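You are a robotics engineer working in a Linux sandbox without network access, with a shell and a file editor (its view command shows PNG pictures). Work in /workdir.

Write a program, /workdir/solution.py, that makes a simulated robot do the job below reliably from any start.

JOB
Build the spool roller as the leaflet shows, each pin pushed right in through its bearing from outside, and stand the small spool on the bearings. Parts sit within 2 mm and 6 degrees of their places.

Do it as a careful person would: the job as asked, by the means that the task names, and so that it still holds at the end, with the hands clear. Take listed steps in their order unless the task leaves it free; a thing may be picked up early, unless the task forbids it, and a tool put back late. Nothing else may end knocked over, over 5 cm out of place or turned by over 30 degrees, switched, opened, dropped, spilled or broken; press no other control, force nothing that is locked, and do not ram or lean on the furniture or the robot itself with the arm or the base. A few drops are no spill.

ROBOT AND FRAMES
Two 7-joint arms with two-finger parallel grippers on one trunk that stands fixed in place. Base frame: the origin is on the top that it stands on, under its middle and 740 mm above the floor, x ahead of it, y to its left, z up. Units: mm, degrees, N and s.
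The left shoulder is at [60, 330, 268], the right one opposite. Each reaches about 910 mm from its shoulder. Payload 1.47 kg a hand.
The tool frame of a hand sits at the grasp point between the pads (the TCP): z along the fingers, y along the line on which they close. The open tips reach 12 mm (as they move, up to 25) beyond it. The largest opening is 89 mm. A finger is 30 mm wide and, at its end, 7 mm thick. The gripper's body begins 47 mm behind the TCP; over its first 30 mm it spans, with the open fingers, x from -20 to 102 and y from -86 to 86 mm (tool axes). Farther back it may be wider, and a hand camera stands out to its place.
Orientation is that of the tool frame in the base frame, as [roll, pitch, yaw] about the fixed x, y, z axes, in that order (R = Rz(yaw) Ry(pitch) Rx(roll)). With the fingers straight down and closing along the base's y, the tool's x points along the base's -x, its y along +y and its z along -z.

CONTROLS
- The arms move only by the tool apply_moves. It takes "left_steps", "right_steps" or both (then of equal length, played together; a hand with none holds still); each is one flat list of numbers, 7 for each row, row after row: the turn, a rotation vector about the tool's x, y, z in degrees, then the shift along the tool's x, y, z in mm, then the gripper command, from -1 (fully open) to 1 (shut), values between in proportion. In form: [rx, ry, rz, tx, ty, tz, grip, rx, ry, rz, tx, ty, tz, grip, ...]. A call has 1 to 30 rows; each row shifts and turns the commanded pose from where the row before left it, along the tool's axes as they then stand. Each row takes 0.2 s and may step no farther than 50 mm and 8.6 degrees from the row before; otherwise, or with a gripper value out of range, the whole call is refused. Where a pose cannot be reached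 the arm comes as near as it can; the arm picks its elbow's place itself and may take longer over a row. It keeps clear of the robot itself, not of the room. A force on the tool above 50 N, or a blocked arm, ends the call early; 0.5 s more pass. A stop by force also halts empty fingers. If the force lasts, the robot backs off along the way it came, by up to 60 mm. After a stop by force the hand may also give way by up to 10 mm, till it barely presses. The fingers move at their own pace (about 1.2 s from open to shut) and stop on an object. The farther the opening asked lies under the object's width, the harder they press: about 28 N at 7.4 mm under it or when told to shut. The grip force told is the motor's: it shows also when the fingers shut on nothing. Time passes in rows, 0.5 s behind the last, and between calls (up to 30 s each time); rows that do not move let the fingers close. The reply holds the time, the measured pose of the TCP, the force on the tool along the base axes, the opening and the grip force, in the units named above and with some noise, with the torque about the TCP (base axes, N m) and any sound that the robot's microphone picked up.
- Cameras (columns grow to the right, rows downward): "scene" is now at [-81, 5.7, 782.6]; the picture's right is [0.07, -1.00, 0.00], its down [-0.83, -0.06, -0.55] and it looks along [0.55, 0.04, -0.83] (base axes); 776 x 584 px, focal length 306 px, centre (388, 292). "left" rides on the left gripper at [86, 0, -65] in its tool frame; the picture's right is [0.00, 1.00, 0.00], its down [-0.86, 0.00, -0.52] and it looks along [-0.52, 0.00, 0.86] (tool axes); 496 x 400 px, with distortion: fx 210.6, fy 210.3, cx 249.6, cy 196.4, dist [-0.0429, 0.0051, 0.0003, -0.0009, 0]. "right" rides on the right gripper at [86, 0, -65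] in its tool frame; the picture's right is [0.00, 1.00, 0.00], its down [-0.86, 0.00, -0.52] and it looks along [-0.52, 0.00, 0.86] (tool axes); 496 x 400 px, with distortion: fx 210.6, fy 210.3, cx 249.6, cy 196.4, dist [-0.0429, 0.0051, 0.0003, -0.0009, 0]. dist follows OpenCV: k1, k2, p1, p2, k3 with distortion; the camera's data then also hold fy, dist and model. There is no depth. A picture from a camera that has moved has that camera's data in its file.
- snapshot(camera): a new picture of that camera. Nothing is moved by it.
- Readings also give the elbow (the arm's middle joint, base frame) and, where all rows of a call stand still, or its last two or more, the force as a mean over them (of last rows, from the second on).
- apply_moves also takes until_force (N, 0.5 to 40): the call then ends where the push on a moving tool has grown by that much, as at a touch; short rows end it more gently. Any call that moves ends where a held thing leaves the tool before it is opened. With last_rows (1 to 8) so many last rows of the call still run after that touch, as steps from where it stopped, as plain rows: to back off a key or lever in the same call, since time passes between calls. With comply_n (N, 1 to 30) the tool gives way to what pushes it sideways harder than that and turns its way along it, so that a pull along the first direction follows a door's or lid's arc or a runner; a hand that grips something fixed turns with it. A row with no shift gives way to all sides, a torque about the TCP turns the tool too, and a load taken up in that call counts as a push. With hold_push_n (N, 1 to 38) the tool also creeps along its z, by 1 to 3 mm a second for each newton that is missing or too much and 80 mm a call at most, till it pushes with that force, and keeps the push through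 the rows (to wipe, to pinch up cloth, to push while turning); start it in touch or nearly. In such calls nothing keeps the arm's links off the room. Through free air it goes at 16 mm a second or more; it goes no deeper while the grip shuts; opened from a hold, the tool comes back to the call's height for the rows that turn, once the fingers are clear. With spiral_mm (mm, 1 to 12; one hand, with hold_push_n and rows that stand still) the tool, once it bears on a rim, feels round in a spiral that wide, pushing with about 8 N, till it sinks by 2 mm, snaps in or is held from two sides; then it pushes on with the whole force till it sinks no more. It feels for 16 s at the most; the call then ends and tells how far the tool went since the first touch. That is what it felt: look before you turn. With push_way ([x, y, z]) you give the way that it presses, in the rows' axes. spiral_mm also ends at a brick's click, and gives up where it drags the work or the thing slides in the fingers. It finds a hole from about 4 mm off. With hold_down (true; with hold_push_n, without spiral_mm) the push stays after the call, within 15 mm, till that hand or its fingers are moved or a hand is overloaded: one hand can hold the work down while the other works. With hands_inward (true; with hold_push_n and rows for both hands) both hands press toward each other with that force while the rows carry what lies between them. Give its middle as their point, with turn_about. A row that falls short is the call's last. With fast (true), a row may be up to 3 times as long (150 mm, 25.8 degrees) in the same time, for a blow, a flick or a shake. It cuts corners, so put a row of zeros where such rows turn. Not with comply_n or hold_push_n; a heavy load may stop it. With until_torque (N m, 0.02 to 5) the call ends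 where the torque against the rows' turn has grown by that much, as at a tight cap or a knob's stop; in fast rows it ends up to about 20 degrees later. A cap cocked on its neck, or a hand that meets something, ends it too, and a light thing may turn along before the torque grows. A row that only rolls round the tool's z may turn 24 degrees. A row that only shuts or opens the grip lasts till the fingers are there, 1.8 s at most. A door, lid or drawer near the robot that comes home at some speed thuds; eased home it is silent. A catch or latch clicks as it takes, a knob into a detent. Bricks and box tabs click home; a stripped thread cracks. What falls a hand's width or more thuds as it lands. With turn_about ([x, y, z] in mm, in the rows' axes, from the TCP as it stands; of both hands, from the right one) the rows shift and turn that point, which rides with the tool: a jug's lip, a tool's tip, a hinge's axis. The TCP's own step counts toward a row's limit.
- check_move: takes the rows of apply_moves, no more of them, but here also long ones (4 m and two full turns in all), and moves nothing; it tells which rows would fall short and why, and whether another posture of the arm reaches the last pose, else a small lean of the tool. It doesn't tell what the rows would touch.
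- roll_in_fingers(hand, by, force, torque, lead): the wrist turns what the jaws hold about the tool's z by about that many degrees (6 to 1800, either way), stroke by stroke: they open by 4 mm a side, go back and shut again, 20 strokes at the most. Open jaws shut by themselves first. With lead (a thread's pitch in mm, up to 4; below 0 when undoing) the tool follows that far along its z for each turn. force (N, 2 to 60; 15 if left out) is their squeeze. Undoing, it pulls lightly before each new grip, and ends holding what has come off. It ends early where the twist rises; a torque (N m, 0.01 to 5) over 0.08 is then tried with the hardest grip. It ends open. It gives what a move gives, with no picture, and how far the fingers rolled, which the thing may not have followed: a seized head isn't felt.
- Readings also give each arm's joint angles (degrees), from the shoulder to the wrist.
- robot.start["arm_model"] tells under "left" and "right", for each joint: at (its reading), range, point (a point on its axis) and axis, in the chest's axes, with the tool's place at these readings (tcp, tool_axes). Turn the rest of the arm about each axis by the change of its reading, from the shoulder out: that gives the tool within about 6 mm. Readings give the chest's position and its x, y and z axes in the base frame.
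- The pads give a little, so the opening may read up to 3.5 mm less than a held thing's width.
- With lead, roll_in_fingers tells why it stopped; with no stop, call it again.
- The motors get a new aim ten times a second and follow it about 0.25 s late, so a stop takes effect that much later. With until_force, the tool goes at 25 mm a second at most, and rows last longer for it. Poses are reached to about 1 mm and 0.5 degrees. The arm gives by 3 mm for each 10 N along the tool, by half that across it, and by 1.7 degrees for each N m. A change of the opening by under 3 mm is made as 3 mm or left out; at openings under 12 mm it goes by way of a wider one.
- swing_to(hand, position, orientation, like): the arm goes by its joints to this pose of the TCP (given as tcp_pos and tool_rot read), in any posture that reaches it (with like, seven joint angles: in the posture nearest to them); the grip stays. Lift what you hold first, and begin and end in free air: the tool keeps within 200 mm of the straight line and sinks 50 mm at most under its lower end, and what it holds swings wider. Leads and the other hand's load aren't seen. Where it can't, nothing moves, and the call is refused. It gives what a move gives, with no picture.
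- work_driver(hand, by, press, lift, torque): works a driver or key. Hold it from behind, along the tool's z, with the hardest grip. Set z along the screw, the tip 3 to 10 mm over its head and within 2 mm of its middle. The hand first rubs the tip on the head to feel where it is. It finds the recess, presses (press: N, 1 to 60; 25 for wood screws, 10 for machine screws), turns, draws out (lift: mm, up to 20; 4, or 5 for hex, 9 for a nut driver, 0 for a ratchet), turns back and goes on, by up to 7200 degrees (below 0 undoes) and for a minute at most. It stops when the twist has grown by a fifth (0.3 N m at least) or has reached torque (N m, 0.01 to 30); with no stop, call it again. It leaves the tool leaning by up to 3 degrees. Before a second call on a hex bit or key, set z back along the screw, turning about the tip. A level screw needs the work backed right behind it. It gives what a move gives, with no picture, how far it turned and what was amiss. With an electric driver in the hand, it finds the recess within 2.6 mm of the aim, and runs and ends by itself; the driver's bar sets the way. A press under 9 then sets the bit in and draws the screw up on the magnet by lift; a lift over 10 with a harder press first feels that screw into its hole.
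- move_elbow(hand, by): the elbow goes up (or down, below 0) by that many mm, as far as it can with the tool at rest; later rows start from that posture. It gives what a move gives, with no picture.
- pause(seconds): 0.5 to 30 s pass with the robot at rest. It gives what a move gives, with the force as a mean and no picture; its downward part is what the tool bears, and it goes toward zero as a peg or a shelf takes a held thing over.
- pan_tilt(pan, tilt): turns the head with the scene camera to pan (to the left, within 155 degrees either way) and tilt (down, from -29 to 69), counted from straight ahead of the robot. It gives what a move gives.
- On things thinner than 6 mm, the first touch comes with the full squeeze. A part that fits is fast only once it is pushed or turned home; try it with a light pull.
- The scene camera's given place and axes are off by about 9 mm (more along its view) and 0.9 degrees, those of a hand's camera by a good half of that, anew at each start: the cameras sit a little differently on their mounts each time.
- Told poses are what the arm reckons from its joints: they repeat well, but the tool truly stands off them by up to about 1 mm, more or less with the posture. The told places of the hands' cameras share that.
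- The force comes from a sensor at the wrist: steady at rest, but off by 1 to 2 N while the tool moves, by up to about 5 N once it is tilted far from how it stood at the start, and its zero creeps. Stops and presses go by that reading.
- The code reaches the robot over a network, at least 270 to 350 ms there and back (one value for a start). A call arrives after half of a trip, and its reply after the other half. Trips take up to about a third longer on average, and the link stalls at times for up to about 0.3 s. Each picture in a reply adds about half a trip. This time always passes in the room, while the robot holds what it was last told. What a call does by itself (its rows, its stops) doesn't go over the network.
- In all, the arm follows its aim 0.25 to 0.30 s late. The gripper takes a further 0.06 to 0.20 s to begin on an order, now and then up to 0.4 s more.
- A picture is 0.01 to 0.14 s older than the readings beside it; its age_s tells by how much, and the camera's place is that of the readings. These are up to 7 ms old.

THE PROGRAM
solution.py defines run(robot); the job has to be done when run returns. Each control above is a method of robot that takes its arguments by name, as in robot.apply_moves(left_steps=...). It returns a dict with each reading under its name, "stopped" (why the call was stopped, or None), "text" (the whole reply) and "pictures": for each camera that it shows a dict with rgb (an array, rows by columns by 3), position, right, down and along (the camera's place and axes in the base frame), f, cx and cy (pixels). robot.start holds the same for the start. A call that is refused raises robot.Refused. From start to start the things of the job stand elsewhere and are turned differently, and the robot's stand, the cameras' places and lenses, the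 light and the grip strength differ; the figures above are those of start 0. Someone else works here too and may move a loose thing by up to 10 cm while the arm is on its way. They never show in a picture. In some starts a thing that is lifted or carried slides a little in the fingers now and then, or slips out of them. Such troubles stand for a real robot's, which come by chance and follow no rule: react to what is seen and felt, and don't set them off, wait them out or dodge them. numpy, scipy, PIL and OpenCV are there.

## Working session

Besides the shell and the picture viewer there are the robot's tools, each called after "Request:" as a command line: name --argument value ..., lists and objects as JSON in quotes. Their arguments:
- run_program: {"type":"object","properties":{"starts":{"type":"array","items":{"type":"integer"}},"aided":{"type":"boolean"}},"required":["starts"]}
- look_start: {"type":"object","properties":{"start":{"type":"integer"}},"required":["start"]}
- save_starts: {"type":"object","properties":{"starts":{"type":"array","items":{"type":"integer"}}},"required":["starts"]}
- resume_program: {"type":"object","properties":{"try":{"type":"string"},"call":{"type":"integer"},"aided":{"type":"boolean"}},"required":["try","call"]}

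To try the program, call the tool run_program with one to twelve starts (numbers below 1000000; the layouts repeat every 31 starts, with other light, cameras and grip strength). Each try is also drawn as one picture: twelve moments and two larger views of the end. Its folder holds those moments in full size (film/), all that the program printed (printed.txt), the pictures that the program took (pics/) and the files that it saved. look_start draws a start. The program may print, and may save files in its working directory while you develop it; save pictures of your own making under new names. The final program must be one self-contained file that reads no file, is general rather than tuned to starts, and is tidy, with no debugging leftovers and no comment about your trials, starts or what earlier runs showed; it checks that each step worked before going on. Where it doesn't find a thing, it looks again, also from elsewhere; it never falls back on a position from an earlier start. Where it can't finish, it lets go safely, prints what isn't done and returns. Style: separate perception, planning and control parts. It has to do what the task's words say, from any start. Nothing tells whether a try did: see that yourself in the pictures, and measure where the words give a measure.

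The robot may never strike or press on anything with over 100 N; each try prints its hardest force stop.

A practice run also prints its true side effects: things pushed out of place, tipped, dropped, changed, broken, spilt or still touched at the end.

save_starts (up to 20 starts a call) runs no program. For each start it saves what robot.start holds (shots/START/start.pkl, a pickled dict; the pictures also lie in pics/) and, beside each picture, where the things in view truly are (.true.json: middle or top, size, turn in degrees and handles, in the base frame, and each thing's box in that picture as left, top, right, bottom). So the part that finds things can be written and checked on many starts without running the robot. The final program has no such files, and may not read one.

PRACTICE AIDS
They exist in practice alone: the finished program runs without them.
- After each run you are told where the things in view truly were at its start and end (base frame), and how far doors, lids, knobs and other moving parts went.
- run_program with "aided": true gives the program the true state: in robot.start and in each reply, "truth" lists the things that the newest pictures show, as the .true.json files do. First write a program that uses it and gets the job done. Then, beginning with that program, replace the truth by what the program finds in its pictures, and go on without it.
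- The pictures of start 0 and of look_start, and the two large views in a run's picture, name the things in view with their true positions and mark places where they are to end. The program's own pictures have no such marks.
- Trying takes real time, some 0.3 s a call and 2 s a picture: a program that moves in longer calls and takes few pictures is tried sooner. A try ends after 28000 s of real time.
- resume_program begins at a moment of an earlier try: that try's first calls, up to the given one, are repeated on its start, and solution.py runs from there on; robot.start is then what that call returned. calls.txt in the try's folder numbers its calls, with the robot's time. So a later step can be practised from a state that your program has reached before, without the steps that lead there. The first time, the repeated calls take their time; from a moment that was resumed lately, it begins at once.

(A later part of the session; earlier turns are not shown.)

```bash
cd /workdir && cat src/c_picture.py src/d_find.py
```

```text
# ======================================================================================
# Perception: pictures and model fitting
# ======================================================================================

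WOOD_TINT = (0.15, 0.32)


def before_camera(corners, near=15.0):
    """The corners of that part of a convex solid which lies in front of the camera."""
    if corners[:, 2].min() > near:
        return corners
    front, behind = corners[corners[:, 2] > near][:, None], corners[corners[:, 2] <= near]
    cuts = front + (behind - front) * (front[..., 2:] - near) / (front[..., 2:] - behind[:, 2:])
    return np.vstack([front[:, 0], cuts.reshape(-1, 3)])


class Picture:
    """A picture with its camera's pose; of a hand camera also with the tool's pose and opening."""

    def __init__(self, data, tool=None, opening=None, mount=None, load=None):
        self.rgb, self.tool, self.opening, self.load = data['rgb'], tool, opening, load
        self.smooth = cv2.GaussianBlur(self.rgb.astype(np.float32), (0, 0), 0.6)
        self.size = np.array(self.rgb.shape[1::-1])
        self.focal = np.array([data['f'], data.get('fy', data['f'])])
        self.centre = np.array([data['cx'], data['cy']]) - 0.5
        self.lens = np.array(data.get('dist', np.zeros(5)), float)
        if tool is None:
            self.pose = frame(data['position'], np.array([data['right'], data['down'], data['along']]).T)
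        else:
            self.pose = tool @ mount

    def pixels(self, points):
        """Where points given in the camera's frame show."""
        x, y = np.moveaxis(points[..., :2] / np.maximum(points[..., 2:], 1.0), -1, 0)
        k1, k2, p1, p2, k3 = self.lens
        r2 = x * x + y * y
        near = np.minimum(r2, 4.0)
        gain = 1 + near * (k1 + near * (k2 + near * k3))
        bent = np.stack([x * gain + 2 * p1 * x * y + p2 * (r2 + 2 * x * x),
                         y * gain + 2 * p2 * x * y + p1 * (r2 + 2 * y * y)], -1)
        return np.clip(bent * self.focal + self.centre, -5000, 5000)

    def project(self, points):
        return self.pixels(moved(inv(self.pose), points))

    def on_level(self, pixels, z):
        """The points at height z that show at these pixels."""
        flat = ((np.asarray(pixels, float) - self.centre) / self.focal).reshape(-1, 1, 2)
        flat = cv2.undistortPoints(flat, np.eye(3), self.lens).reshape(-1, 2)
        rays = np.c_[flat, np.ones(len(flat))] @ self.pose[:3, :3].T
        return self.pose[:3, 3] + rays * ((z - self.pose[2, 3]) / np.minimum(rays[:, 2:], -1e-3))

    def holds(self, pixels, border=4):
        return ((pixels >= border) & (pixels < self.size - 1 - border)).all(-1)

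    def sample(self, image, pixels, smooth=cv2.INTER_LINEAR):
        return cv2.remap(image, pixels.astype(np.float32), None, smooth, borderMode=cv2.BORDER_REPLICATE)

    def silhouette(self, shape, pose):
        mask, view = np.zeros(self.rgb.shape[:2], np.uint8), inv(self.pose) @ pose
        solids = [before_camera(moved(view, solid)) for solid in shape.corners]
        corners = np.round(self.pixels(np.vstack(solids)) * 8).astype(np.int32)
        for solid in np.split(corners, np.cumsum([len(solid) for solid in solids[:-1]], dtype=int)):
            if len(solid):
                cv2.fillConvexPoly(mask, cv2.convexHull(solid), 1, shift=3)
        return mask.view(bool)

    def screens(self, margin=1.5):
        """What of the hand and its load stands in the view, as (shape, pose) pairs."""
        if self.tool is None:
            return []
        load = [] if self.load is None else [(self.load[0], self.tool @ self.load[1])]
        return [(gripper_screen(self.opening, margin), self.tool)] + load

    def free_of(self, screens=()):
        """The pixels that neither the hand nor these (shape, pose) pairs cover."""
        mask = np.ones(self.rgb.shape[:2], bool)
        for screen in self.screens() + list(screens):
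            mask &= ~self.silhouette(*screen)
        return mask

    @cached_property
    def colours(self):
        """Masks of the colours that matter, judged against the table's wood to undo a colour cast."""
        red, green, blue = np.moveaxis(np.log(self.smooth + 8), 2, 0)
        redness, yellowness, light = red - green, green - blue, self.smooth.max(2)
        wood = (redness > -0.02) & (redness < 0.3) & (yellowness > 0.18) & (yellowness < 0.6) & (light > 70)
        if wood.sum() > 2000:
            redness = redness + WOOD_TINT[0] - np.median(redness[wood])
            yellowness = yellowness + WOOD_TINT[1] - np.median(yellowness[wood])
            light = light / np.median(light[wood])
        else:
            light = light / 180
        return {'teal': (redness < -0.28) & (abs(yellowness) < 0.35),
                'orange': (redness > 0.36) & (yellowness > 0.2) & (light > 0.4),
                'purple': (yellowness < -0.35) & (redness > 0.1) & (blue > red),
                'grey': (yellowness < 0.085) & (yellowness > -0.3) & (abs(redness) < 0.2) & (light > 0.3),
                'cream': (yellowness >= 0.085) & (yellowness <= 0.2) & (abs(redness) < 0.2) & (light > 0.3),
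                'black': (light < 0.36) & (redness > -0.25),
                'wood': (abs(redness - 0.14) < 0.18) & (yellowness > 0.2) & (light > 0.3)}

    def mask(self, names):
        return np.any([self.colours[name] for name in names.split()], 0)

    def find_edges(self, pixels, normals, reach):
        """Along each normal, the offset to the likeliest edge, and that edge's strength."""
        offsets = np.arange(-reach - 1, reach + 1.01, 0.5)
        lines = pixels[:, None] + offsets[None, :, None] * normals[:, None]
        along = normals[:, None, ::-1] * (-1, 1)
        profile = sum(self.sample(self.smooth, lines + k * along, cv2.INTER_CUBIC) for k in (-1, 0, 1)) / 3
        slope, offsets = norm(profile[:, 2:] - profile[:, :-2], axis=2), offsets[1:-1]
        peak = (slope[:, 1:-1] >= slope[:, 2:]) & (slope[:, 1:-1] > slope[:, :-2])
        merit = peak * np.sqrt(slope[:, 1:-1]) * np.exp(-(offsets[1:-1] / reach) ** 2)
        rows, best = np.arange(len(pixels)), merit.argmax(1) + 1
        before, top, after = slope[rows, best - 1], slope[rows, best], slope[rows, best + 1]
        fine = 0.25 * (before - after) / np.minimum(before - 2 * top + after, -1e-6)
        return offsets[best] + fine, top * (merit.max(1) > 0)


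class Sighting:
    """A shape in a picture; place gives its pose in the camera's frame from the fitted values."""

    def __init__(self, picture, shape, place, screens=(), spacing=1.0, outline_only=False):
        self.picture, self.shape, self.place = picture, shape, place
        self.screens, self.spacing, self.outline_only = screens, spacing, outline_only
        self.expected, self.support = 0, 0.0

    def match(self, values, reach):
        """Pairs the shape's visible edge points with edges of the picture."""
        picture, pose = self.picture, self.place(values)
        points, ways = self.shape.edge_points(inv(pose)[:3, 3], self.spacing, self.outline_only)
        pixels = picture.pixels(moved(pose, points))
        normals = unit(picture.pixels(moved(pose, points + 0.1 * ways)) - pixels)[:, ::-1] * (1, -1)
        seen = picture.holds(pixels)
        for screen, screen_pose in self.screens:
            camera = inv(screen_pose) @ picture.pose
            seen &= ~screen.hides(camera[:3, 3], moved(camera @ pose, points))
        self.points, self.normals, self.expected = points[seen], normals[seen], int(seen.sum())
        self.targets, self.weights = pixels[seen], np.zeros(self.expected)
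        if self.expected:
            offsets, strength = picture.find_edges(self.targets, self.normals, reach)
            self.targets = self.targets + offsets[:, None] * self.normals
            self.weights = np.minimum(strength / 20, 1) * (strength > 4)

    def misfit(self, values):
        pixels = self.picture.pixels(moved(self.place(values), self.points))
        return ((pixels - self.targets) * self.normals).sum(1)


def fit_edges(sightings, spread, reaches):
    """The values, around zero with the given spread, that lay the shapes on the pictures' edges."""
    spread = np.array(spread, float)
    free, values = np.flatnonzero(spread), np.zeros(len(spread))
    prior = 0.5 / spread[free] ** 2

    def misfit(at):
        return np.concatenate([sighting.misfit(at) for sighting in sightings])

    for reach in reaches:
        for sighting in sightings:
            sighting.match(values, reach)
        weights, error = np.concatenate([s.weights for s in sightings]), misfit(values)
        slopes = np.stack([misfit(values + 0.01 * np.eye(len(values))[k]) - error for k in free], 1) / 0.01
        step = np.zeros(len(free))
        for _ in range(10):
            trust = weights / (1 + ((error + slopes @ step) / max(0.35, reach / 4)) ** 2) ** 1.5
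            step = -np.linalg.solve(slopes.T @ (slopes * trust[:, None]) + np.diag(prior),
                                    slopes.T @ (trust * error) + prior * values[free])
        values[free] += step
    for sighting in sightings:
        on_edge = (abs(sighting.misfit(values)) < 0.8) & (sighting.weights > 0)
        sighting.support = on_edge.sum() / max(sighting.expected, 1)
    return values


def fit_pose(picture, shape, guess, spread, reaches, screens=None, spacing=1.0):
    """A shape's pose near a guess, and the share of its edges that the picture bears out."""
    start = inv(picture.pose) @ guess
    sighting = Sighting(picture, shape, lambda v: start @ twist(v),
                        picture.screens() if screens is None else screens, spacing)
    pose = guess @ twist(fit_edges([sighting], spread, reaches))
    return pose, (sighting.support if sighting.expected >= 25 else 0.0)


# ======================================================================================
# Perception: finding the things
# ======================================================================================

class Overlay:
    """Rates how well a shape's silhouette covers one mask and is surrounded by another."""

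    def __init__(self, picture, shape, inside, outside):
        self.picture, self.shape = picture, shape
        self.weights = inside.astype(np.float32) - (outside & ~inside)

    def sums(self, pose):
        """Weight and area of the silhouette, and of a band around it."""
        body = self.picture.silhouette(self.shape, pose).view(np.uint8)
        left, top, width, height = cv2.boundingRect(body)
        band = max(2, round(np.sqrt(width * height) / 18))
        window = np.s_[max(top - band, 0):top + height + band, max(left - band, 0):left + width + band]
        body, weights = body[window], self.weights[window]
        around = cv2.dilate(body, np.ones((2 * band + 1,) * 2, np.uint8)) - body
        known = abs(weights)
        return [float((values * area).sum()) for area in (body, around) for values in (weights, known)]

    def score(self, pose):
        body, _, around, _ = self.sums(pose)
        return body - 1.5 * around

    def match(self, pose):
        """1 where the silhouette is filled and stands out all round, 0 where it doesn't stand out."""
        body, body_area, around, around_area = self.sums(pose)
        return (body / (body_area + 10) - around / (around_area + 10)) / 2

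    def slide(self, pose, step, radius):
        """Slides and turns the shape on the table, in ever finer steps, to where it scores best."""
        best, finest = self.score(pose), step / 12
        for _ in range(60):
            centre, angle = shift(*pose[:3, 3]), np.degrees(step / radius)
            tried = [shift(step * x, step * y) @ pose for x, y in ((1, 0), (-1, 0), (0, 1), (0, -1))]
            tried += [centre @ turn('z', way * angle) @ inv(centre) @ pose for way in (1, -1)]
            scores = [self.score(other) for other in tried]
            if max(scores) > best:
                best, pose = max(scores), tried[int(np.argmax(scores))]
            elif step > finest:
                step /= 2
            else:
                break
        return pose

    def search(self, seeds, step, radius, keep):
        """The best pose that grows out of the likeliest seeds, or None."""
        seeds = sorted(seeds, key=self.match, reverse=True)[:keep]
        return max((self.slide(seed, step, radius) for seed in seeds), key=self.match, default=None)


def spots(picture, mask, z, pitch):
    """Places on a grid over the table, at height z, that show inside a mask."""
    xs, ys = np.meshgrid(np.arange(0, 900, pitch), np.arange(-700, 700, pitch))
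    points = np.c_[xs.ravel(), ys.ravel(), np.full(xs.size, z)]
    pixels = picture.project(points).round().astype(int)
    shown = picture.holds(pixels, 0) & (moved(inv(picture.pose), points)[:, 2] > 20)
    return points[shown][mask[pixels[shown, 1], pixels[shown, 0]], :2]


def blobs(mask, least):
    """The middle pixel of each patch of a mask that is large enough."""
    _, _, stats, middles = cv2.connectedComponentsWithStats(mask.view(np.uint8))
    return middles[1:][stats[1:, cv2.CC_STAT_AREA] >= least]


def table_top(picture):
    """The part of a picture that the table's wood spans."""
    wood = cv2.morphologyEx(picture.colours['wood'].view(np.uint8), cv2.MORPH_OPEN, np.ones((15, 15), np.uint8))
    if not wood.any():
        return wood.view(bool)
    return cv2.fillConvexPoly(wood, cv2.convexHull(cv2.findNonZero(wood)), 1).view(bool)


class Kind:
    """How a large thing on the table is told: its shape and size, its colours, and those around it."""

    def __init__(self, shape, radius, own, around, marker=None, z=0.0, period=180):
        self.shape, self.radius, self.z, self.period = shape, radius, z, period
        self.own, self.around, self.marker = own, around, marker or own

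    def overlay(self, picture, free):
        return Overlay(picture, self.shape, picture.mask(self.own) & free, picture.mask(self.around) & free)

    def search(self, picture, free):
        """Looks all over the free part of a picture; gives a rough pose and how well it matches."""
        overlay, marks = self.overlay(picture, free), picture.mask(self.marker) & free & table_top(picture)
        seeds = [upright(x, y, yaw, self.z) for x, y in spots(picture, marks, 1.5 * self.z + 5, self.radius / 5)
                 for yaw in range(0, self.period, 20)]
        pose = overlay.search(seeds, self.radius / 6, self.radius, 12)
        return pose, (0.0 if pose is None else overlay.match(pose))

    def measure(self, picture, rough, screens=()):
        """The exact pose near a rough one, or None where the picture doesn't bear it out."""
        overlay = self.overlay(picture, picture.free_of(screens))
        rough = upright(*rough[:2, 3], heading(rough), self.z)
        slid = overlay.slide(rough, self.radius / 8, self.radius)
        fits = [fit_pose(picture, self.shape, seed, (5, 5, 1, 0.3, 0.3, 3), (5, 3, 2, 2, 1.5),
                         picture.screens() + list(screens), self.radius / 50)
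                for seed in [rough, slid] + [slid @ shift(x, y) for x, y in circle(0, 0, 3.5, 6)]]
        pose, support = max(fits, key=lambda fit: fit[1])
        LOG(self, support, overlay.match(pose), pose)
        return pose if support > 0.55 and overlay.match(pose) > 0.5 else None

    def locate(self, picture, near, screens=()):
        """The exact pose, looked for near the last one and then all over the picture; or None."""
        pose = None if near is None else self.measure(picture, near, screens)
        if pose is None:
            rough, match = self.search(picture, picture.free_of(screens))
            pose = self.measure(picture, rough, screens) if match > 0.5 else None
        if pose is not None and near is not None and abs(wrap(heading(pose) - heading(near))) > self.period / 2:
            pose = pose @ turn('z', 180)
        return pose


BASE_KIND = Kind(BASE, 75, 'teal', 'wood cream grey')
TRAY_KIND = Kind(TRAY, 150, 'grey orange black', 'wood cream', marker='grey')
SPOOL_KIND = Kind(SPOOL, 60, 'purple black', 'wood cream grey', marker='purple', z=SPOOL_REST_Z)
LEAFLET_KIND = Kind(LEAFLET, 220, 'grey cream black teal purple', 'wood', period=360)


def camera_mount(picture):
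    """Where a hand's camera truly sits, told by its view of the fingers; None if they don't show well."""
    fingers = Sighting(picture, finger_shape(picture.opening), lambda v: inv(twist(v) @ CAMERA_MOUNT),
                       outline_only=True)
    values = fit_edges([fingers], (6, 6, 6, 0.6, 0.6, 0.6), (20, 16, 12, 8, 5, 3, 2, 1.5))
    LOG('mount', fingers.support, values)
    return twist(values) @ CAMERA_MOUNT if fingers.support > 0.75 else None


def table_outline(picture):
    """The table's outline in the base frame, from the wood that shows near the robot."""
    wood = cv2.morphologyEx(picture.colours['wood'].view(np.uint8), cv2.MORPH_OPEN, np.ones((9, 9), np.uint8))
    places = picture.on_level(np.argwhere(wood)[::5, ::-1], 0)[:, :2] if wood.any() else np.zeros((0, 2))
    places = places[norm(places, axis=1) < 1000]
    return cv2.convexHull(places.astype(np.float32))[:, 0] if len(places) > 100 else None


def pins_side_down(picture, tray):
    """The tray's pose, turned so that the pins lie on its -y side."""
    orange = np.argwhere(picture.colours['orange'] & picture.silhouette(TRAY, tray))[:, ::-1]
    side = moved(inv(tray), picture.on_level(orange, PIN_REST_Z))[:, 1].mean() if len(orange) else 0
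    return tray @ turn('z', 180) if side > 0 else tray


def pocketed_bearings(picture, tray):
    """The bearings that stand in the tray's pockets, told by their black seals."""
    light, found = picture.smooth.mean(2), []
    for pocket in POCKETS:
        pose = tray @ pocket
        face = np.sign((inv(pose) @ picture.pose)[1, 3]) * BEARING_WIDTH / 2
        seal = ring(arc(0, 0, 7.8, 15, 165, 11), 1, face)
        shifts = np.array(list(itertools.product(range(-3, 4), range(-3, 4), [0])))
        dark = picture.sample(light, picture.project(moved(pose, seal + shifts[:, None]))).mean(1).min()
        floor = ring(circle(0, 0, 27, 16), 2, TRAY_FLOOR - BEARING_REST_Z)
        share = dark / np.median(picture.sample(light, picture.project(moved(pose, floor[None]))))
        LOG('pocket', share)
        if share < 0.46:
            found.append(pose)
    return found


def measure_pocketed_bearing(picture, rough):
    """A bearing's exact pose across its pocket, seen along the row; or None."""
    fits = [fit_pose(picture, POCKETED_BEARING, rough @ shift(y=y), (1, 2, 0, 0, 0, 1), (3, 2, 1.5), spacing=0.7)
            for y in np.arange(-4.5, 5, 1.5)]
    pose, support = max(fits, key=lambda fit: fit[1])
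    LOG('bearing', support, inv(rough) @ pose)
    return rough @ shift(y=(inv(rough) @ pose)[1, 3]) if support > 0.5 else None


def loose_pins(picture, bench):
    """The pins that lie about in a picture."""
    free = picture.free_of(bench.screens())
    orange = picture.colours['orange'] & free
    overlay, found = Overlay(picture, PIN, orange, ~orange & free), []
    for pixel in blobs(orange, 20):
        z = bench.floor_at(picture.on_level(pixel, PIN_REST_Z)[0]) + HEAD_WIDTH / 2
        place = picture.on_level(pixel, z)
        if bench.inside_table(place)[0] > -30:
            pose = overlay.search([upright(*place[0, :2], yaw, z) for yaw in range(0, 360, 20)], 2, 19, 4)
            LOG('pin', overlay.match(pose), pose)
            if overlay.match(pose) > 0.55:
                found.append(pose)
    return found


def measure_pin(picture, rough, bench):
    """The exact pose of the pin that lies near a rough one; or None."""
    near = [pin for pin in loose_pins(picture, bench) if apart(pin, rough) < 15]
    if not near:
        return None
    pose, support = fit_pose(picture, PIN, near[0], (2, 2, 0, 0, 0, 3), (3, 2, 1.5), spacing=0.7)
    LOG('pin fit', support, pose)
    return pose if support > 0.5 else None


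def measure_held_pin(picture, held):
    """The pin's pose in the tool frame; or None."""
    pose, support = fit_pose(picture, PIN, picture.tool @ held, (2, 0.3, 2, 0, 5, 1), (5, 3, 2, 1.5),
                             [(gripper_screen(picture.opening, 0.3), picture.tool)], 0.7)
    LOG('held pin', support, inv(picture.tool @ held) @ pose)
    return inv(picture.tool) @ pose if support > 0.5 else None


def has_bearing(picture, base, fork):
    """Whether a steel rim shows in a fork's slot."""
    rim = np.vstack([ring(arc(0, 0, BEARING_RADIUS, 60, 120, 9), 1, y) for y in (-1.5, 0, 1.5)])
    pixels = picture.project(moved(base @ bearing_seat(fork), rim[None]))
    share = picture.sample(picture.mask('teal black').astype(np.float32), pixels).mean()
    LOG('teal in slot', fork, share)
    return share < 0.5


def pin_standout(picture, base, fork):
    """How far a fork's pin has still to go, or None where there is no pin."""
    seat, orange = base @ pin_seat(fork), picture.colours['orange'].astype(np.float32)
    along = np.arange(0, 45, 0.25)
    lines = np.array([[(-x, y, HEAD_WIDTH / 2) for x in along] for y in (-2, 0, 2)])
    shown = picture.sample(orange, picture.project(moved(seat, lines))).mean(0) > 0.5
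    if shown.sum() < 4 * 8:
        return None
    rough = seat @ shift(HEAD_LENGTH - along[shown].max())
    pose, support = fit_pose(picture, PIN, rough, (1, 0.3, 0.3, 8, 1, 1), (2, 1.5, 1.5),
                             picture.screens() + [(BASE, base)], 0.7)
    LOG('standout', fork, along[shown].max() - HEAD_LENGTH, support, inv(seat) @ pose)
    return float(-(inv(seat) @ (pose if support > 0.5 else rough))[0, 3])


class Bench:
    """What is known of the things on the table; a pose is None until the thing has been seen."""

    KINDS = {'leaflet': LEAFLET_KIND, 'base': BASE_KIND, 'spool': SPOOL_KIND, 'tray': TRAY_KIND}

    def __init__(self):
        self.leaflet = self.base = self.spool = self.spool_tray = self.tray = self.outline = None
        self.bearings = set()    # the forks that have their bearing
        self.pins = {}           # for each fork with a pin, how far that has still to go

    def missing(self):
        return [name for name in self.KINDS if getattr(self, name) is None]

    def survey(self, picture, names):
        """Looks for the named things in a picture of the scene camera."""
        free = picture.free_of()
        for name, kind in self.KINDS.items():
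            if name in names:
                pose, match = kind.search(picture, free)
                LOG(name, match, pose)
                if match > 0.5:
                    setattr(self, name, pins_side_down(picture, pose) if name == 'tray' else pose)
            if getattr(self, name) is not None:
                free &= ~picture.silhouette(kind.shape, getattr(self, name))
        if self.spool is not None and self.spool_tray is None:
            self.spool_tray = shift(z=-self.spool[2, 3]) @ self.spool
        if self.outline is None:
            self.outline = table_outline(picture)

    def correct(self, error):
        """Takes out the shift by which the scene camera is off."""
        for name in ('leaflet', 'spool', 'spool_tray', 'tray'):
            setattr(self, name, shift(*error) @ getattr(self, name))
        if self.outline is not None:
            self.outline = self.outline + np.float32(error)

    def see_base(self, picture):
        """Measures the base in a hand's picture; tells how far it is from where it was thought, or None."""
        base = BASE_KIND.locate(picture, self.base, [(LEAFLET, self.leaflet), (SPOOL, self.spool)])
        if base is None:
            return None
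        surprise, self.base = apart(base, self.base) + abs(wrap(heading(base) - heading(self.base))), base
        return surprise

    def see_forks(self, picture):
        """Reads the forks' state off a picture from above, with the base's +y side taken to the left."""
        if abs(heading(self.base)) > 90:
            self.base = self.base @ turn('z', 180)
        self.bearings = {fork for fork in FORKS if has_bearing(picture, self.base, fork)}
        standouts = {fork: pin_standout(picture, self.base, fork) for fork in FORKS}
        self.pins = {fork: standout for fork, standout in standouts.items() if standout is not None}

    def screens(self):
        """The large things and the fitted pins, as (shape, pose) pairs."""
        pins = [(PIN_HALO, self.base @ pin_seat(fork) @ shift(-standout)) for fork, standout in self.pins.items()]
        return pins + [(LEAFLET, self.leaflet), (SPOOL, self.spool)]

    def floor_at(self, place):
        """The height of what a small part at this place lies on."""
        inside = (abs(moved(inv(self.tray), place)[:2]) < (126, 96)).all()
        return TRAY_FLOOR if inside else 0.0

    def inside_table(self, places):
        """How far places lie inside the table's edge."""
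        if self.outline is None:
            return np.full(len(places), 1000.0)
        return np.array([cv2.pointPolygonTest(self.outline, (float(x), float(y)), True) for x, y in places[:, :2]])
```

```bash
cd /workdir && cat src/e_plan.py; cat dev/view.py dev/t3.py dev/t4.py; cat runs/027_start21/printed.txt | head -150
```

```text
# ======================================================================================
# Planning: postures and routes
# ======================================================================================

ELBOWS = np.array([0, 45, -45, 90, -90, 150, -150])
AMPLE_ROOM, LEAST_ROOM = 30.0, 6.0


class Block:
    """An obstacle: a box, or a drum about its y axis."""

    def __init__(self, pose, half, drum=False):
        self.inverse, self.half, self.drum = inv(pose), np.array(half, float), drum

    def distance(self, points):
        x, y, z = np.moveaxis(abs(moved(self.inverse, points)), -1, 0)
        local = np.stack([np.hypot(x, z), y, 0 * z] if self.drum else [x, y, z], -1)
        return norm(np.maximum(local - self.half, 0), axis=-1)


class Balls:
    """An obstacle made of balls: the other arm."""

    def __init__(self, centres, radii):
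        self.centres, self.radii = centres, radii

    def distance(self, points):
        return (norm(points[..., None, :] - self.centres, axis=-1) - self.radii).min(-1)


def column(x, y, radius, height):
    return Block(shift(x, y) @ turn('x', 90), (radius, height, 0), drum=True)


def is_spool(load):
    return load is not None and load[0] is SPOOL


def hand_balls(opening, load=None):
    """Balls (x, y, z, radius) that wrap a hand and its load, in its tool frame."""
    fingers = [(0, side * (opening / 2 + out), z, radius) for side in (-1, 1)
               for out, z, radius in ((3, 8, 17), (10, -20, 21))]
    links = [(0, side * (opening / 4 + 40), -55, 25) for side in (-1, 1)]
    body = [(0, -18, -85, 38), (0, 18, -85, 38), (0, 0, -120, 45), (0, 0, -160, 45), (0, 0, -205, 48),
            (0, 0, -247, 52)]
    camera = [(80, 0, -70, 32), (50, 0, -105, 32)]
    held = [] if load is None else [(*load[1][:3, 3], SPOOL_RADIUS + 3 if is_spool(load) else SHAFT_LENGTH)]
    return np.array(fingers + links + body + camera + held, float)


class Chain:
    """An arm's kinematics; all methods work on many postures at once."""

    def __init__(self, start, side):
        model = start['arm_model'][side]
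        chest = frame(start['chest position'], np.array(start['chest axes']).T)
        self.outward = 1 if side == 'left' else -1
        self.zero, self.limits = np.array(model['at']), np.array(model['range'])
        self.points, self.axes = moved(chest, model['point']), unit(np.array(model['axis']) @ chest[:3, :3].T)
        self.tool = chest @ frame(model['tcp'], Rotation.from_matrix(np.array(model['tool_axes']).T).as_matrix())
        self.pedestal = column(*self.points[0, :2], 63, self.points[0, 2] + 30)

    def forward(self, joints):
        """The tool's poses, and each joint's point and axis."""
        angles, link, points, axes = np.radians(joints - self.zero), np.eye(4)[None], [], []
        for point, axis, angle in zip(self.points, self.axes, angles.T[:, :, None, None]):
            cross, step = np.cross(np.eye(3), axis), np.tile(np.eye(4), (len(joints), 1, 1))
            step[:, :3, :3] += np.sin(angle) * cross + (1 - np.cos(angle)) * (cross @ cross)
            step[:, :3, 3] = point - step[:, :3, :3] @ point
            link = link @ step
            points.append(link[:, :3, :3] @ point + link[:, :3, 3])
            axes.append(link[:, :3, :3] @ axis)
        return link @ self.tool, np.stack(points, 1), np.stack(axes, 1)

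    def solve(self, goals, joints, elbows=None):
        """Postures for the goals near the given ones, nan for none; elbows sets how far out the elbow stands."""
        joints, lever = np.array(joints, float), 200.0
        outward = unit(np.cross((0, 0, self.outward), goals[:, :3, 3] - self.points[0]))
        for _ in range(18):
            tool, points, axes = self.forward(joints)
            spin = np.cross(tool[:, :3, :3], goals[:, :3, :3], axis=1).sum(2) / 2
            error = np.c_[goals[:, :3, 3] - tool[:, :3, 3], lever * spin]
            slopes = np.dstack([np.cross(axes, tool[:, None, :3, 3] - points), lever * axes])
            if elbows is not None:
                sideways = (np.cross(axes, points[:, 3:4] - points) * outward[:, None]).sum(2) * (np.arange(7) < 3)
                error = np.c_[error, elbows - ((points[:, 3] - points[:, 0]) * outward).sum(1)]
                slopes = np.dstack([slopes, sideways])
            step = np.linalg.solve(slopes @ slopes.swapaxes(1, 2) + 50 * np.eye(7), slopes @ error[..., None])[..., 0]
            joints += np.degrees(step * np.minimum(1, 0.35 / (abs(step).max(1, keepdims=True) + 1e-9)))
        return np.where(norm(error[:, :6], axis=1, keepdims=True) < 1, joints, np.nan)

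    def postures(self, goals, elbows):
        """Elbow-up postures for the goals."""
        way = goals[:, :3, 3] - self.points[0]
        azimuth = np.degrees(np.arctan2(way[:, 1], way[:, 0]))
        roll = np.degrees(np.arctan2(goals[:, 1, 0], goals[:, 0, 0])) - azimuth
        seeds, swivels = np.tile([0.0, 0, 0, 120, 0, 60, 0], (len(goals), 1)), 50 * np.tanh(elbows / 60)
        seeds[:, 0], seeds[:, 1] = -self.outward * azimuth - swivels, 10 + abs(elbows) / 5
        seeds[:, 2], seeds[:, 6] = swivels, self.outward * roll
        return wrap(self.solve(goals, seeds, elbows) - self.limits.mean(1)) + self.limits.mean(1)

    def balls(self, joints, hand):
        """Centres and radii of the balls that wrap the arm; those of the hand come first."""
        tool, points, axes = self.forward(joints)
        shoulder, elbow, wrist = points[:, 0], points[:, 3], points[:, 5]
        upward, inward = unit(points[:, 2] - shoulder), -self.outward * axes[:, 1]
        upper = ((0, 85, 65), (50, 85, 62), (100, 70, 60), (150, 35, 58), (200, 0, 55))
        limb = [(shoulder + along * upward + aside * inward, radius) for along, aside, radius in upper]
        limb += [(elbow + share * (wrist - elbow), 70 - 15 * share) for share in np.linspace(0, 1, 5)]
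        centres = hand[:, :3] @ tool[:, :3, :3].swapaxes(1, 2) + tool[:, None, :3, 3]
        return (np.concatenate([centres, np.stack([centre for centre, _ in limb], 1)], 1),
                np.r_[hand[:, 3], [radius for _, radius in limb]])

    def room(self, joints, hand, blocks):
        """How far postures keep from obstacles, the arm's own pedestal and the joints' limits."""
        centres, radii = self.balls(joints, hand)
        gaps = [(block.distance(centres) - radii).min(1) for block in blocks]
        gaps.append((self.pedestal.distance(centres) - radii)[:, :len(hand)].min(1))
        gaps.append(2.5 * np.minimum(joints - self.limits[:, 0], self.limits[:, 1] - joints).min(1))
        return np.nan_to_num(np.min(gaps, 0), nan=-1000)

    def rate(self, paths, hand, blocks):
        """For each path of tool poses and each place of the elbow: the merit, and the joints at its start."""
        goals, elbows = np.repeat(paths, len(ELBOWS), 0).swapaxes(0, 1), np.tile(ELBOWS, len(paths))
        postures = [self.postures(goals[0], elbows)]
        for goal in goals[1:]:
            postures.append(self.solve(goal, postures[-1]))
        room = np.min([self.room(joints, hand, blocks) for joints in postures], 0)
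        merits = np.minimum(room, AMPLE_ROOM) - abs(elbows) / 30 - np.nan_to_num(postures[0][:, 2] / 45) ** 2
        return merits.reshape(len(paths), -1), postures[0].reshape(len(paths), -1, 7)

    def routes(self, start, end, hand, blocks):
        """Ways from one posture to another: straight up, over by the joints, straight down.

        Gives (lift at the start, lift at the end, joints above the end), the best first."""
        lifts = np.array([0, 40, 90, 150, 220, 300])
        above = [self.solve(np.array([shift(z=lift) @ self.forward(joints[None])[0][0] for lift in lifts]),
                            np.tile(joints, (len(lifts), 1))) for joints in (start, end)]
        ways = []
        for up, down in itertools.product(range(len(lifts)), repeat=2):
            room = self.room(np.linspace(above[0][up], above[1][down], 24), hand, blocks).min()
            ways.append((min(room, AMPLE_ROOM) - (lifts[up] + lifts[down]) / 60, room, up, down))
        return [(lifts[up], lifts[down], above[1][down]) for _, room, up, down in sorted(ways, reverse=True)
                if room > 0]


# ======================================================================================
# Planning: where the hands and the base go
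# ======================================================================================

# The tool's pose in the frame of the thing that it grips.
BASE_GRIP = shift(z=42) @ FINGERS_DOWN
BEARING_GRIP = shift(z=26.5) @ FINGERS_DOWN
PIN_GRIP = upright(-17, 0, 180, 19.4) @ FINGERS_DOWN
SPOOL_GRIP = shift(z=47) @ FINGERS_DOWN
# The edge of the shut finger tips that does the pressing, in the tool frame.
PRESS_EDGE = shift(-FINGER_HALF_WIDTH, 0, 24.7)
PRESS_LEAN, BACKING_LEAN = 15, 22
# At its work pose the base has its y side +1 toward the left arm and -1 toward the right one.
OWN_SIDE = {'left': 1, 'right': -1}
BASE_SWEEP = 84.0


def both_ways(tool):
    return [tool, tool @ turn('z', 180)]


def view_pose(target, yaw, height):
    """A tool pose from which the hand's camera has a place on the table well in view."""
    return upright(*target[:2], yaw, height) @ shift(-30) @ FINGERS_DOWN


def press_pose(base, fork, distance, lean):
    """Shut fingers on a fork's axle line, that far outside its face, with the hand leaning outward."""
    edge = base @ pin_seat(fork) @ shift(-distance)
    return edge @ turn('z', 180) @ turn('y', lean) @ FINGERS_DOWN @ inv(PRESS_EDGE)


class Planner:
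    """Chooses postures and places that keep clear of what is on the bench."""

    def __init__(self, start, bench):
        self.chains, self.bench = {side: Chain(start, side) for side in OWN_SIDE}, bench

    def obstacles(self, spool=True):
        """The tall things; the spool is left out for the hand that takes it."""
        bench, blocks = self.bench, []
        if bench.leaflet is not None:
            blocks.append(Block(bench.leaflet @ shift(0, -20.4, 132) @ turn('x', 60.8), (210, 151, 3)))
        if bench.spool is not None and spool:
            blocks.append(Block(bench.spool, (SPOOL_RADIUS, SPOOL_WIDTH / 2, 0), drum=True))
        return blocks

    def rate(self, side, paths, opening, load=None, among=None):
        """Merits and starting joints for each path and each place of the elbow."""
        blocks = self.obstacles(not is_spool(load)) if among is None else among
        return self.chains[side].rate(paths, hand_balls(opening, load), blocks)

    def best_side(self, paths, opening, sides=('right', 'left')):
        """The arm that suits any of these paths best, the first one preferred, and its merit."""
        merits = [self.rate(side, paths, opening)[0].max() for side in sides]
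        best = int(np.argmax(merits - 12 * np.arange(len(sides))))
        return sides[best], merits[best]

    def routes(self, side, start, end, opening, load, other_joints, other_opening):
        """Ways over the low things and round the tall ones and the other arm."""
        other = self.chains['left' if side == 'right' else 'right']
        centres, radii = other.balls(other_joints[None], hand_balls(other_opening))
        blocks = self.obstacles(not is_spool(load)) + [Block(np.eye(4), (2000, 2000, TAB_TOP)), Balls(centres[0], radii)]
        return self.chains[side].routes(start, end, hand_balls(opening, load), blocks)

    def pick_pin(self, pins, needed):
        """The arm and the pin that go best together; arms whose side needs a pin come first."""
        paths = [[shift(z=height) @ pin @ PIN_GRIP for height in (65, 0)] for pin in pins]
        merits = {side: self.rate(side, paths, 30)[0].max(1) for side in OWN_SIDE}
        choices = [(min(merits[side][k], 15) + 10 * (side in needed) + 2 * (side == 'right')
                    - np.clip(merits[other][k], 0, 15) / 10, side, k)
                   for side, other in itertools.permutations(OWN_SIDE) for k in range(len(pins))]
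        _, side, best = max(choices)
        return side, pins[best]

    def free_floor(self, places):
        """How far places on the table lie from the trays, the leaflet's foot and the table's edge."""
        bench = self.bench
        flats = ((bench.leaflet, (210, 97, 200)), (bench.tray, (130, 100, 200)), (bench.spool_tray, (100, 80, 200)))
        gaps = [Block(pose, half).distance(places) for pose, half in flats if pose is not None]
        return np.min(gaps + [bench.inside_table(places)], 0)

    def rate_work_poses(self, bases):
        """How much room both hands have to set and press the pins, and the base to be turned round."""
        merits = [self.free_floor(np.array(bases)[:, :3, 3]) - BASE_SWEEP + 10]
        for side, y in OWN_SIDE.items():
            for x in (-1, 1):
                paths = [[base @ pin_seat((x, y)) @ shift(-32) @ PIN_GRIP, press_pose(base, (x, y), 28, PRESS_LEAN)]
                         for base in bases]
                merits.append(self.rate(side, paths, 15)[0].max(1))
        return np.min(merits, 0)

    def work_pose(self, base):
        """The nearest good place to build the roller, with the pins' axes running from arm to arm."""
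        steps = [(x, y) for x, y in itertools.product(range(-60, 61, 30), range(-75, 76, 25)) if np.hypot(x, y) < 80]
        poses = [upright(base[0, 3] + x, base[1, 3] + y, yaw) for x, y in steps for yaw in range(-45, 46, 15)]
        merits = self.rate_work_poses(poses)
        costs = np.array([apart(pose, base) / 12 + abs(heading(pose)) / 10 for pose in poses])
        best = int(np.argmax(merits - costs))
        return poses[best], merits[best]

    def park_poses(self, side):
        """Places high up where a hand leaves the base and the scene camera's view free, and what to keep from."""
        places = [(x, OWN_SIDE[side] * y, z) for z in (340, 420) for y in (380, 300, 460) for x in (440, 540)]
        poses, blocks = [upright(x, y, 0, z) @ FINGERS_DOWN for x, y, z in places], self.obstacles()
        if self.bench.base is not None:
            blocks.append(column(*self.bench.base[:2, 3], 150, 480))
        merits = self.rate(side, [[pose] for pose in poses], FULL_OPENING, among=blocks)[0].max(1)
        return [pose for pose, merit in zip(poses, merits) if merit > merits.max() - 8], blocks
import glob,sys,pickle
for _f in sorted(glob.glob('/workdir/src/[a-z]_*.py')): exec(open(_f).read())
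def LOG(*a): LAST[:]=a
LAST=[]
np.set_printoptions(precision=2,suppress=True,linewidth=170)
def six(T): return np.r_[T[:3,3],rotation_vector(T)].round(2)
def load(run,n,mount=None):
    d=pickle.load(open(glob.glob(f'/workdir/runs/{run:03d}_*')[0]+f'/p{n:03d}.pkl','rb'))
    if mount is not None: d['mount']=mount
    if d.get('load'): d['load']=(globals()[d['load'][0]],d['load'][1])
    return Picture(**d)
def draw(p,items=(),sc=3,box=None,gamma=1):
    im=(255*(p.rgb[...,::-1]/255.)**gamma).astype(np.uint8)
    im=cv2.resize(im,None,fx=sc,fy=sc,interpolation=cv2.INTER_CUBIC);al=[]
    for k,(shape,T) in enumerate(items):
        P,_=shape.edge_points((inv(T)@p.pose)[:3,3],1.0);uv=p.project(moved(T,P));al.append(uv)
        for q in (uv+.5)*sc-.5: cv2.circle(im,tuple(int(x) for x in q*16),11,[(0,0,255),(255,0,255),(255,0,0),(0,255,0)][k%4],-1,cv2.LINE_AA,4)
    if box is None and al:
        uv=np.vstack(al);box=[*np.maximum(uv.min(0)-8,0),*(uv.max(0)+8)]
    if box is None: return im
    x0,y0,x1,y1=[int(b*sc) for b in box]
    return im[y0:y1,x0:x1]
def mont(ims,cols,f='/workdir/pics/m.png'):
    h=max(i.shape[0] for i in ims); w=max(i.shape[1] for i in ims)
    ims=[cv2.copyMakeBorder(i,0,h-i.shape[0],0,w-i.shape[1],0) for i in ims]
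    while len(ims)%cols: ims.append(ims[0]*0)
    cv2.imwrite(f,np.vstack([np.hstack(ims[i:i+cols]) for i in range(0,len(ims),cols)]))
exec(open('/workdir/dev/view.py').read())
import json,time
for s in map(int,sys.argv[1:]):
    st=pickle.load(open(f'shots/{s}/start.pkl','rb'))
    t={x['name']:x for x in json.load(open(f'shots/{s}/pics/000_scene.true.json'))['things']}
    p=Picture(st['pictures']['scene']);free=p.free_of();out=f'{s:2d}'
    for name,k in (('leaflet',LEAFLET_KIND),('roller base',BASE_KIND),('small spool',SPOOL_KIND),('roller parts tray',TRAY_KIND)):
        t0=time.time();P,m=k.search(p,free)
        if P is None or name not in t: out+=f' | {name} none {m:.2f}';continue
        out+=f" | {P[0,3]-t[name]['centre'][0]:4.0f}{P[1,3]-t[name]['centre'][1]:4.0f}{wrap(heading(P)-t[name]['yaw'],k.period):4.0f} m{m:.2f} {time.time()-t0:.1f}s"
        if m>.5: free&=~p.silhouette(k.shape,P)
    print(out,flush=True)
exec(open('/workdir/dev/view.py').read())
import json,time,types
for s in map(int,sys.argv[1:]):
    st=pickle.load(open(f'shots/{s}/start.pkl','rb'))
    th=json.load(open(f'shots/{s}/pics/000_scene.true.json'))['things'];t={x['name']:x for x in th}
    def P(n,z=0): return upright(*t[n]['centre'][:2],t[n]['yaw'],z)
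    b=types.SimpleNamespace(leaflet=P('leaflet'),spool=P('small spool',75.5),spool_tray=P('small spool'),tray=P('roller parts tray'),base=P('roller base'),inside_table=lambda p:np.full(len(p),200.))
    pl=Planner(st,b);t0=time.time()
    W,m=pl.work_pose(b.base);out=f'{s:2d} work d{(W-b.base)[:2,3]} yaw{heading(W):4.0f} m{m:3.0f} {time.time()-t0:.1f}s'
    m,q=pl.rate('left',[[shift(z=130)@g,g] for g in both_ways(b.spool@SPOOL_GRIP)],89,False);out+=f' spool {m.max():.0f} {q.reshape(-1,7)[m.argmax(),:3].round()}'
    out+=' bear'
    for K in POCKETS:
        out+=' '+'/'.join(f'{max(-99,pl.rate(h,[[shift(z=60)@g,g] for g in both_ways(b.tray@K@BEARING_GRIP)],22)[0].max()):.0f}' for h in ('right','left'))
    out+=' pins'
    for x in th:
        if x['name']=='axle pin':
            out+=' '+'/'.join(f"{max(-99,pl.rate(h,[[shift(z=60)@g,g] for g in [upright(*x['centre'][:2],x['yaw']+a,11.5)@shift(-5)@PIN_GRIP for a in (90,-90)]],30)[0].max(1).min()):.0f}" for h in ('right','left'))
    print(out,flush=True)
   [p1] leaflet 0.86 [210.83 -29.     0.     0.     0.    97.02]
== survey [['leaflet', 'base', 'spool', 'tray']] t 0.0 call 0
   [p1] route left [540. 380. 340. 180.   0.   0.] [-5.98  0.77 -0.02 97.66  0.   81.57 -5.98] [0 0]
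   [p1] route right [ 440. -380.  340.  180.    0.    0.] [ -7.45 -18.46   0.01 117.25   0.01  81.2   -7.45] [0 0]
   [p2] leaflet 0.88 [210.37 -28.08   0.     0.     0.    96.11]
   [p2] base 0.94 [529.84 -40.     0.     0.     0.    67.47]
   [p2] spool 0.73 [474.5  262.62  75.5    0.     0.   115.23]
   [p2] tray 0.93 [ 462.81 -295.94    0.      0.      0.     92.83]
== inspect [] t 13.0 call 5
   [p2] route right [518.35 -67.71 115.   149.69  99.96   0.  ] [ 29.81  18.64   0.01 112.52   0.    48.84 -37.66] [0 0]
   [p2] mount 0.95 [ 6.36 -4.69 -0.12  0.26 -0.13  0.42]
   [p3] BASE_KIND 0.81 1.00 [512.72 -58.42   0.01   0.11   0.08  69.28]
   [p3] route right [502.1  -86.48 115.   148.09 102.32   0.  ] [ 28.88  14.71   0.01 118.17   0.    47.12 -40.41] [0 0]
   [p4] BASE_KIND 0.76 1.00 [512.7  -58.51  -0.12   0.19   0.1   69.2 ]
   [p4] teal in slot (-1, -1) 1.00
   [p4] teal in slot (-1, 1) 1.00
   [p4] teal in slot (1, -1) 1.00
   [p4] teal in slot (1, 1) 1.00
   [p4] work pose -inf 30.00 [512.7  -58.51   0.     0.     0.   -15.  ]
== move_base [[-84.20034512882627]] t 24.4 call 11
   [p4] route right [ 512.83  -58.58   96.88 -148.02 -102.11    0.15] [ 31.    20.41  -0.09 113.28   0.29  46.42 -38.49] [ 0 40]
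   [p5] BASE_KIND 0.76 1.00 [512.94 -58.29   0.16   0.15   0.19  69.23]
== inspect [] t 49.1 call 26
   [p5] route right [483.15 -50.82 115.   178.46 -23.49  -0.  ] [ 33.45  15.09   0.   117.63   0.01  47.27  48.43] [40  0]
   [p6] BASE_KIND 0.80 0.99 [512.29 -58.18  -0.18   0.09  -0.04 -14.68]
   [p6] teal in slot (-1, -1) 1.00
   [p6] teal in slot (-1, 1) 1.00
   [p6] teal in slot (1, -1) 1.00
   [p6] teal in slot (1, 1) 1.00
== fit_bearing [(-1, -1)] t 53.2 call 30
== fetch_bearing [] t 53.2 call 30
   [p6] route right [ 455.67 -313.87  200.    179.95    4.44    0.  ] [  2.37 -12.16   0.01 134.66   0.01  57.49  -0.45] [0 0]
   [p7] TRAY_KIND 0.96 0.98 [ 445.72 -316.35    0.38    0.22    0.2    92.12]
   [p7] pocket 0.38
   [p7] pocket 0.32
   [p7] pocket 0.32
   [p7] pocket 0.33
   [p7] route right [ 392.64 -234.27   97.5   124.9   129.62    0.  ] [ 16.1  -10.61   0.02 152.44   0.01  38.17 -76.03] [ 0 40]
   [p8] bearing 0.81 [ 0.32 -0.47  0.    0.    0.    0.22]
   [p8] route right [ 468.22  -68.43  102.27 -178.44   22.99   -0.06] [ 32.7   12.68  -0.03 123.48   0.08  43.74  47.29] [40 40]
   [p9] BASE_KIND 0.87 0.99 [512.34 -58.25  -0.11   0.11  -0.02 -14.6 ]
   [p10] BASE_KIND 0.86 0.99 [512.24 -58.08   0.19   0.15  -0.01 -14.63]
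   [p10] bearing in 0 [-0.55 -0.1  -6.65 -0.25  0.01  0.07]
== inspect [] t 95.6 call 56
   [p10] route right [483.21 -50.5  115.   178.53 -22.92  -0.  ] [ 33.47  15.13   0.   117.58   0.01  47.29  48.09] [0 0]
   [p11] BASE_KIND 0.79 0.98 [511.94 -58.31   0.08   0.01  -0.06 -14.77]
   [p11] teal in slot (-1, -1) 0.00
   [p11] teal in slot (-1, 1) 1.00
   [p11] teal in slot (1, -1) 1.00
   [p11] teal in slot (1, 1) 1.00
== fit_bearing [(-1, 1)] t 98.2 call 59
== fetch_bearing [] t 98.2 call 59
   [p11] route right [ 455.71 -315.98  200.    179.97    3.34    0.  ] [  2.07 -12.16   0.01 134.67   0.01  57.49  -0.06] [0 0]
   [p12] TRAY_KIND 0.98 0.98 [ 445.76 -316.44    0.42    0.08    0.32   92.04]
   [p12] pocket 0.62
   [p12] pocket 0.33
   [p12] pocket 0.32
   [p12] pocket 0.34
   [p12] route right [ 394.8  -290.23   97.5   125.    129.52    0.  ] [  6.82 -12.38   0.02 154.17   0.01  38.21 -85.22] [ 0 40]
   [p13] bearing 0.78 [-0.26 -0.56  0.    0.    0.    0.33]
   [p13] route right [ 478.56  -27.8   102.54 -178.5    23.14   -0.1 ] [ 35.85  17.83   0.02 116.06  -0.06  46.05  50.68] [40 40]
   [p14] BASE_KIND 0.83 0.99 [512.63 -58.3   -0.15  -0.01   0.03 -14.68]
   [p15] BASE_KIND 0.85 0.98 [512.49 -58.33  -0.04  -0.04  -0.02 -14.65]
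   [p15] bearing in 0 [-0.05 -0.25 -6.97  0.04 -0.13 -0.15]
== inspect [] t 140.6 call 85
   [p15] route right [483.46 -50.74 115.   178.53 -22.95  -0.  ] [ 33.44  15.14   0.   117.56   0.01  47.29  48.07] [0 0]
   [p16] BASE_KIND 0.79 0.97 [512.22 -58.03  -0.13   0.02  -0.13 -14.7 ]
   [p16] teal in slot (-1, -1) 0.00
   [p16] teal in slot (-1, 1) 0.00
   [p16] teal in slot (1, -1) 1.00
   [p16] teal in slot (1, 1) 1.00
== fit_bearing [(1, -1)] t 143.2 call 88
== fetch_bearing [] t 143.2 call 88
   [p16] route right [ 455.76 -316.08  200.    179.97    3.2     0.  ] [  2.05 -12.16   0.01 134.66   0.01  57.49   0.02] [0 0]
   [p17] TRAY_KIND 0.98 0.98 [ 445.39 -316.06    0.44    0.09    0.32   92.06]
   [p17] pocket 0.59
   [p17] pocket 0.59
   [p17] pocket 0.34
   [p17] pocket 0.33
   [p17] route right [ 396.42 -345.84   97.5   124.97  129.54    0.  ] [ -2.65 -12.46   0.02 154.24   0.01  38.21 -94.71] [0 0]
   [p18] bearing 0.73 [-0.18 -0.8   0.    0.    0.   -0.08]
   [p18] route right [545.46 -88.49 102.45  23.01 178.39   0.03] [  26.47   22.11    0.04  109.72   -0.09   48.05 -138.75] [40 40]
   [p19] BASE_KIND 0.84 0.94 [513.35 -58.77   0.33  -0.    -0.22 -14.67]
   [p20] BASE_KIND 0.83 0.94 [513.44 -59.13   0.19  -0.05  -0.14 -14.69]
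   [p20] bearing in 0 [ 0.32  0.14 -6.6  -0.13 -0.26  0.11]
== inspect [] t 183.1 call 113
   [p20] route right [484.42 -51.52 115.   178.52 -23.01  -0.  ] [ 33.3   15.2    0.   117.47   0.01  47.32  47.98] [0 0]
   [p21] BASE_KIND 0.78 0.96 [512.15 -58.12   0.05   0.08  -0.11 -14.68]
   [p21] teal in slot (-1, -1) 0.00
   [p21] teal in slot (-1, 1) 0.00
   [p21] teal in slot (1, -1) 0.00
   [p21] teal in slot (1, 1) 1.00
== fit_bearing [(1, 1)] t 189.2 call 116
== fetch_bearing [] t 189.2 call 116
   [p21] route right [ 455.38 -315.7   200.    179.97    3.23    0.  ] [  2.11 -12.23   0.01 134.73   0.01  57.49   0.05] [0 0]
   [p22] TRAY_KIND 0.98 0.97 [ 445.55 -316.09    0.34    0.11    0.24   92.1 ]
   [p22] pocket 0.62
   [p22] pocket 0.61
   [p22] pocket 0.59
   [p22] pocket 0.31
   [p22] route right [ 398.66 -401.86   97.5   124.93  129.59    0.  ] [ 109.41   20.31 -119.33  151.33   26.8    42.15 -124.14] [ 40 150]
   [p23] bearing 0.66 [ 0.15 -0.28  0.    0.    0.   -0.11]
   [p23] route right [556.06 -48.   102.66  22.98 178.41   0.13] [  29.65   26.95    0.01  102.19   -0.     50.71 -135.68] [ 90 150]
   [p24] BASE_KIND 0.80 0.93 [513.71 -58.83   0.49   0.05  -0.04 -14.59]
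   [p25] BASE_KIND 0.81 0.93 [513.43 -58.81   0.21   0.11  -0.29 -14.52]
   [p25] bearing in 0 [-0.11  0.33 -6.45  0.04 -0.13 -0.22]
== inspect [] t 235.6 call 143
   [p25] route right [484.39 -51.29 115.   178.56 -22.74  -0.  ] [ 33.33  15.22   0.   117.45   0.01  47.33  47.83] [0 0]
   [p26] BASE_KIND 0.78 0.95 [512.22 -58.18  -0.2   -0.01  -0.06 -14.64]
   [p26] teal in slot (-1, -1) 0.00
   [p26] teal in slot (-1, 1) 0.00
   [p26] teal in slot (1, -1) 0.00
   [p26] teal in slot (1, 1) 0.00
   [p26] route right [ 455.55 -315.72  200.    179.97    3.29    0.  ] [  2.11 -12.19   0.01 134.7    0.01  57.49   0.01] [0 0]
   [p27] TRAY_KIND 0.98 0.97 [ 445.21 -316.19    0.43    0.13    0.25   91.91]
   [p27] pin 0.84 [ 485.4  -342.89   11.5     0.      0.      1.51]
   [p27] pin 0.83 [ 487.05 -398.69   11.5     0.      0.      1.91]
   [p27] pin 0.84 [ 483.98 -286.81   11.5    -0.     -0.   -176.98]
   [p27] pin 0.80 [ 481.23 -230.69   11.5    -0.     -0.   -174.32]
== fetch_pin [] t 246.7 call 149
   [p27] route right [ 500.95 -285.92   95.9   179.94    4.74    0.  ] [  5.75   6.64   0.01 132.89   0.01  40.46   2.73] [ 0 40]
   [p28] pin 0.83 [ 487.11 -343.16   11.5     0.      0.      1.91]
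   [p28] pin 0.86 [ 489.01 -398.64   11.5     0.      0.      0.  ]
   [p28] pin 0.86 [ 481.59 -230.77   11.5    -0.     -0.   -176.59]
   [p28] pin 0.87 [ 483.35 -286.99   11.5     0.      0.    180.  ]
   [p28] pin fit 0.85 [ 484.2  -287.1    11.5    -0.     -0.   -177.83]
== fit_pin [(-1, -1)] t 263.6 call 158
   [p28] route right [ 452.75 -127.4    95.16 -110.    142.43   -0.08] [ 27.31   6.51   0.03 133.22  -0.06  40.22 132.01] [40 40]
   [p29] BASE_KIND 0.83 0.89 [513.33 -57.46   0.42   0.36  -0.13 -14.66]
   [p29] route left [490.23  12.54  94.05 130.54 100.75 -24.86] [ 40.06  19.98 -10.46 117.23  37.03  43.12  78.26] [ 0 40]
   [p30] BASE_KIND 0.86 0.86 [513.29 -57.74   0.51   0.15  -0.27 -14.79]
   [p30] held pin 0.72 [ 1.75  0.18 -0.03 -0.   -4.85 -0.34]
   [p30] pin in 0 0 10.25 [ 8.47  0.22  0.33  0.05 -0.21  0.05] [-0.02 -0.32 -0.2 ]
   [p30] press 0.86 18.48 [-39.11 -64.07  25.67] [-39.56  34.41  26.15]
   [p30] press 2.19 13.11 [-40.15 -61.44  25.76] [-39.35  31.67  26.46]
   [p30] press 3.99 10.13 [-39.75 -59.72  25.62] [-39.45  30.41  25.82]
   [p30] press 6.85 8.93 [-39.97 -58.6   25.54] [-39.48  30.32  25.78]
   [p30] press 11.46 8.42 [-40.11 -58.45  25.43] [-39.44  29.97  25.8 ]
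   [p30] press 14.65 5.70 [-39.53 -56.14  25.19] [-39.23  29.55  25.92]
   [p30] press 16.68 2.93 [-39.66 -54.27  25.25] [-38.75  28.67  25.58]
   [p30] press 20.89 2.21 [-39.91 -53.78  25.47] [-38.63  28.44  25.5 ]
   [p30] press 20.15 -2.67 [-39.5  -50.92  25.93] [-38.44  26.41  25.77]
   [p30] press 23.89 -2.79 [-39.5  -50.86  25.89] [-38.43  26.35  25.69]
   [p30] press 29.86 -2.81 [-39.43 -50.81  25.92] [-38.4   26.39  25.75]
== inspect [] t 319.6 call 191
   [p30] route left [440. 380. 340. 180.   0.   0.] [ -7.55 -18.47  -0.01 117.27  -0.    81.2   -7.54] [0 0]
   [p30] route right [484.28 -50.08 115.   178.5  -23.16  -0.  ] [ 33.45  15.32   0.   117.31   0.01  47.37  48.22] [0 0]
   [p31] BASE_KIND 0.78 0.94 [513.06 -58.51  -0.17  -0.03  -0.07 -15.72]
   [p31] teal in slot (-1, -1) 0.00
   [p31] teal in slot (-1, 1) 0.00
```

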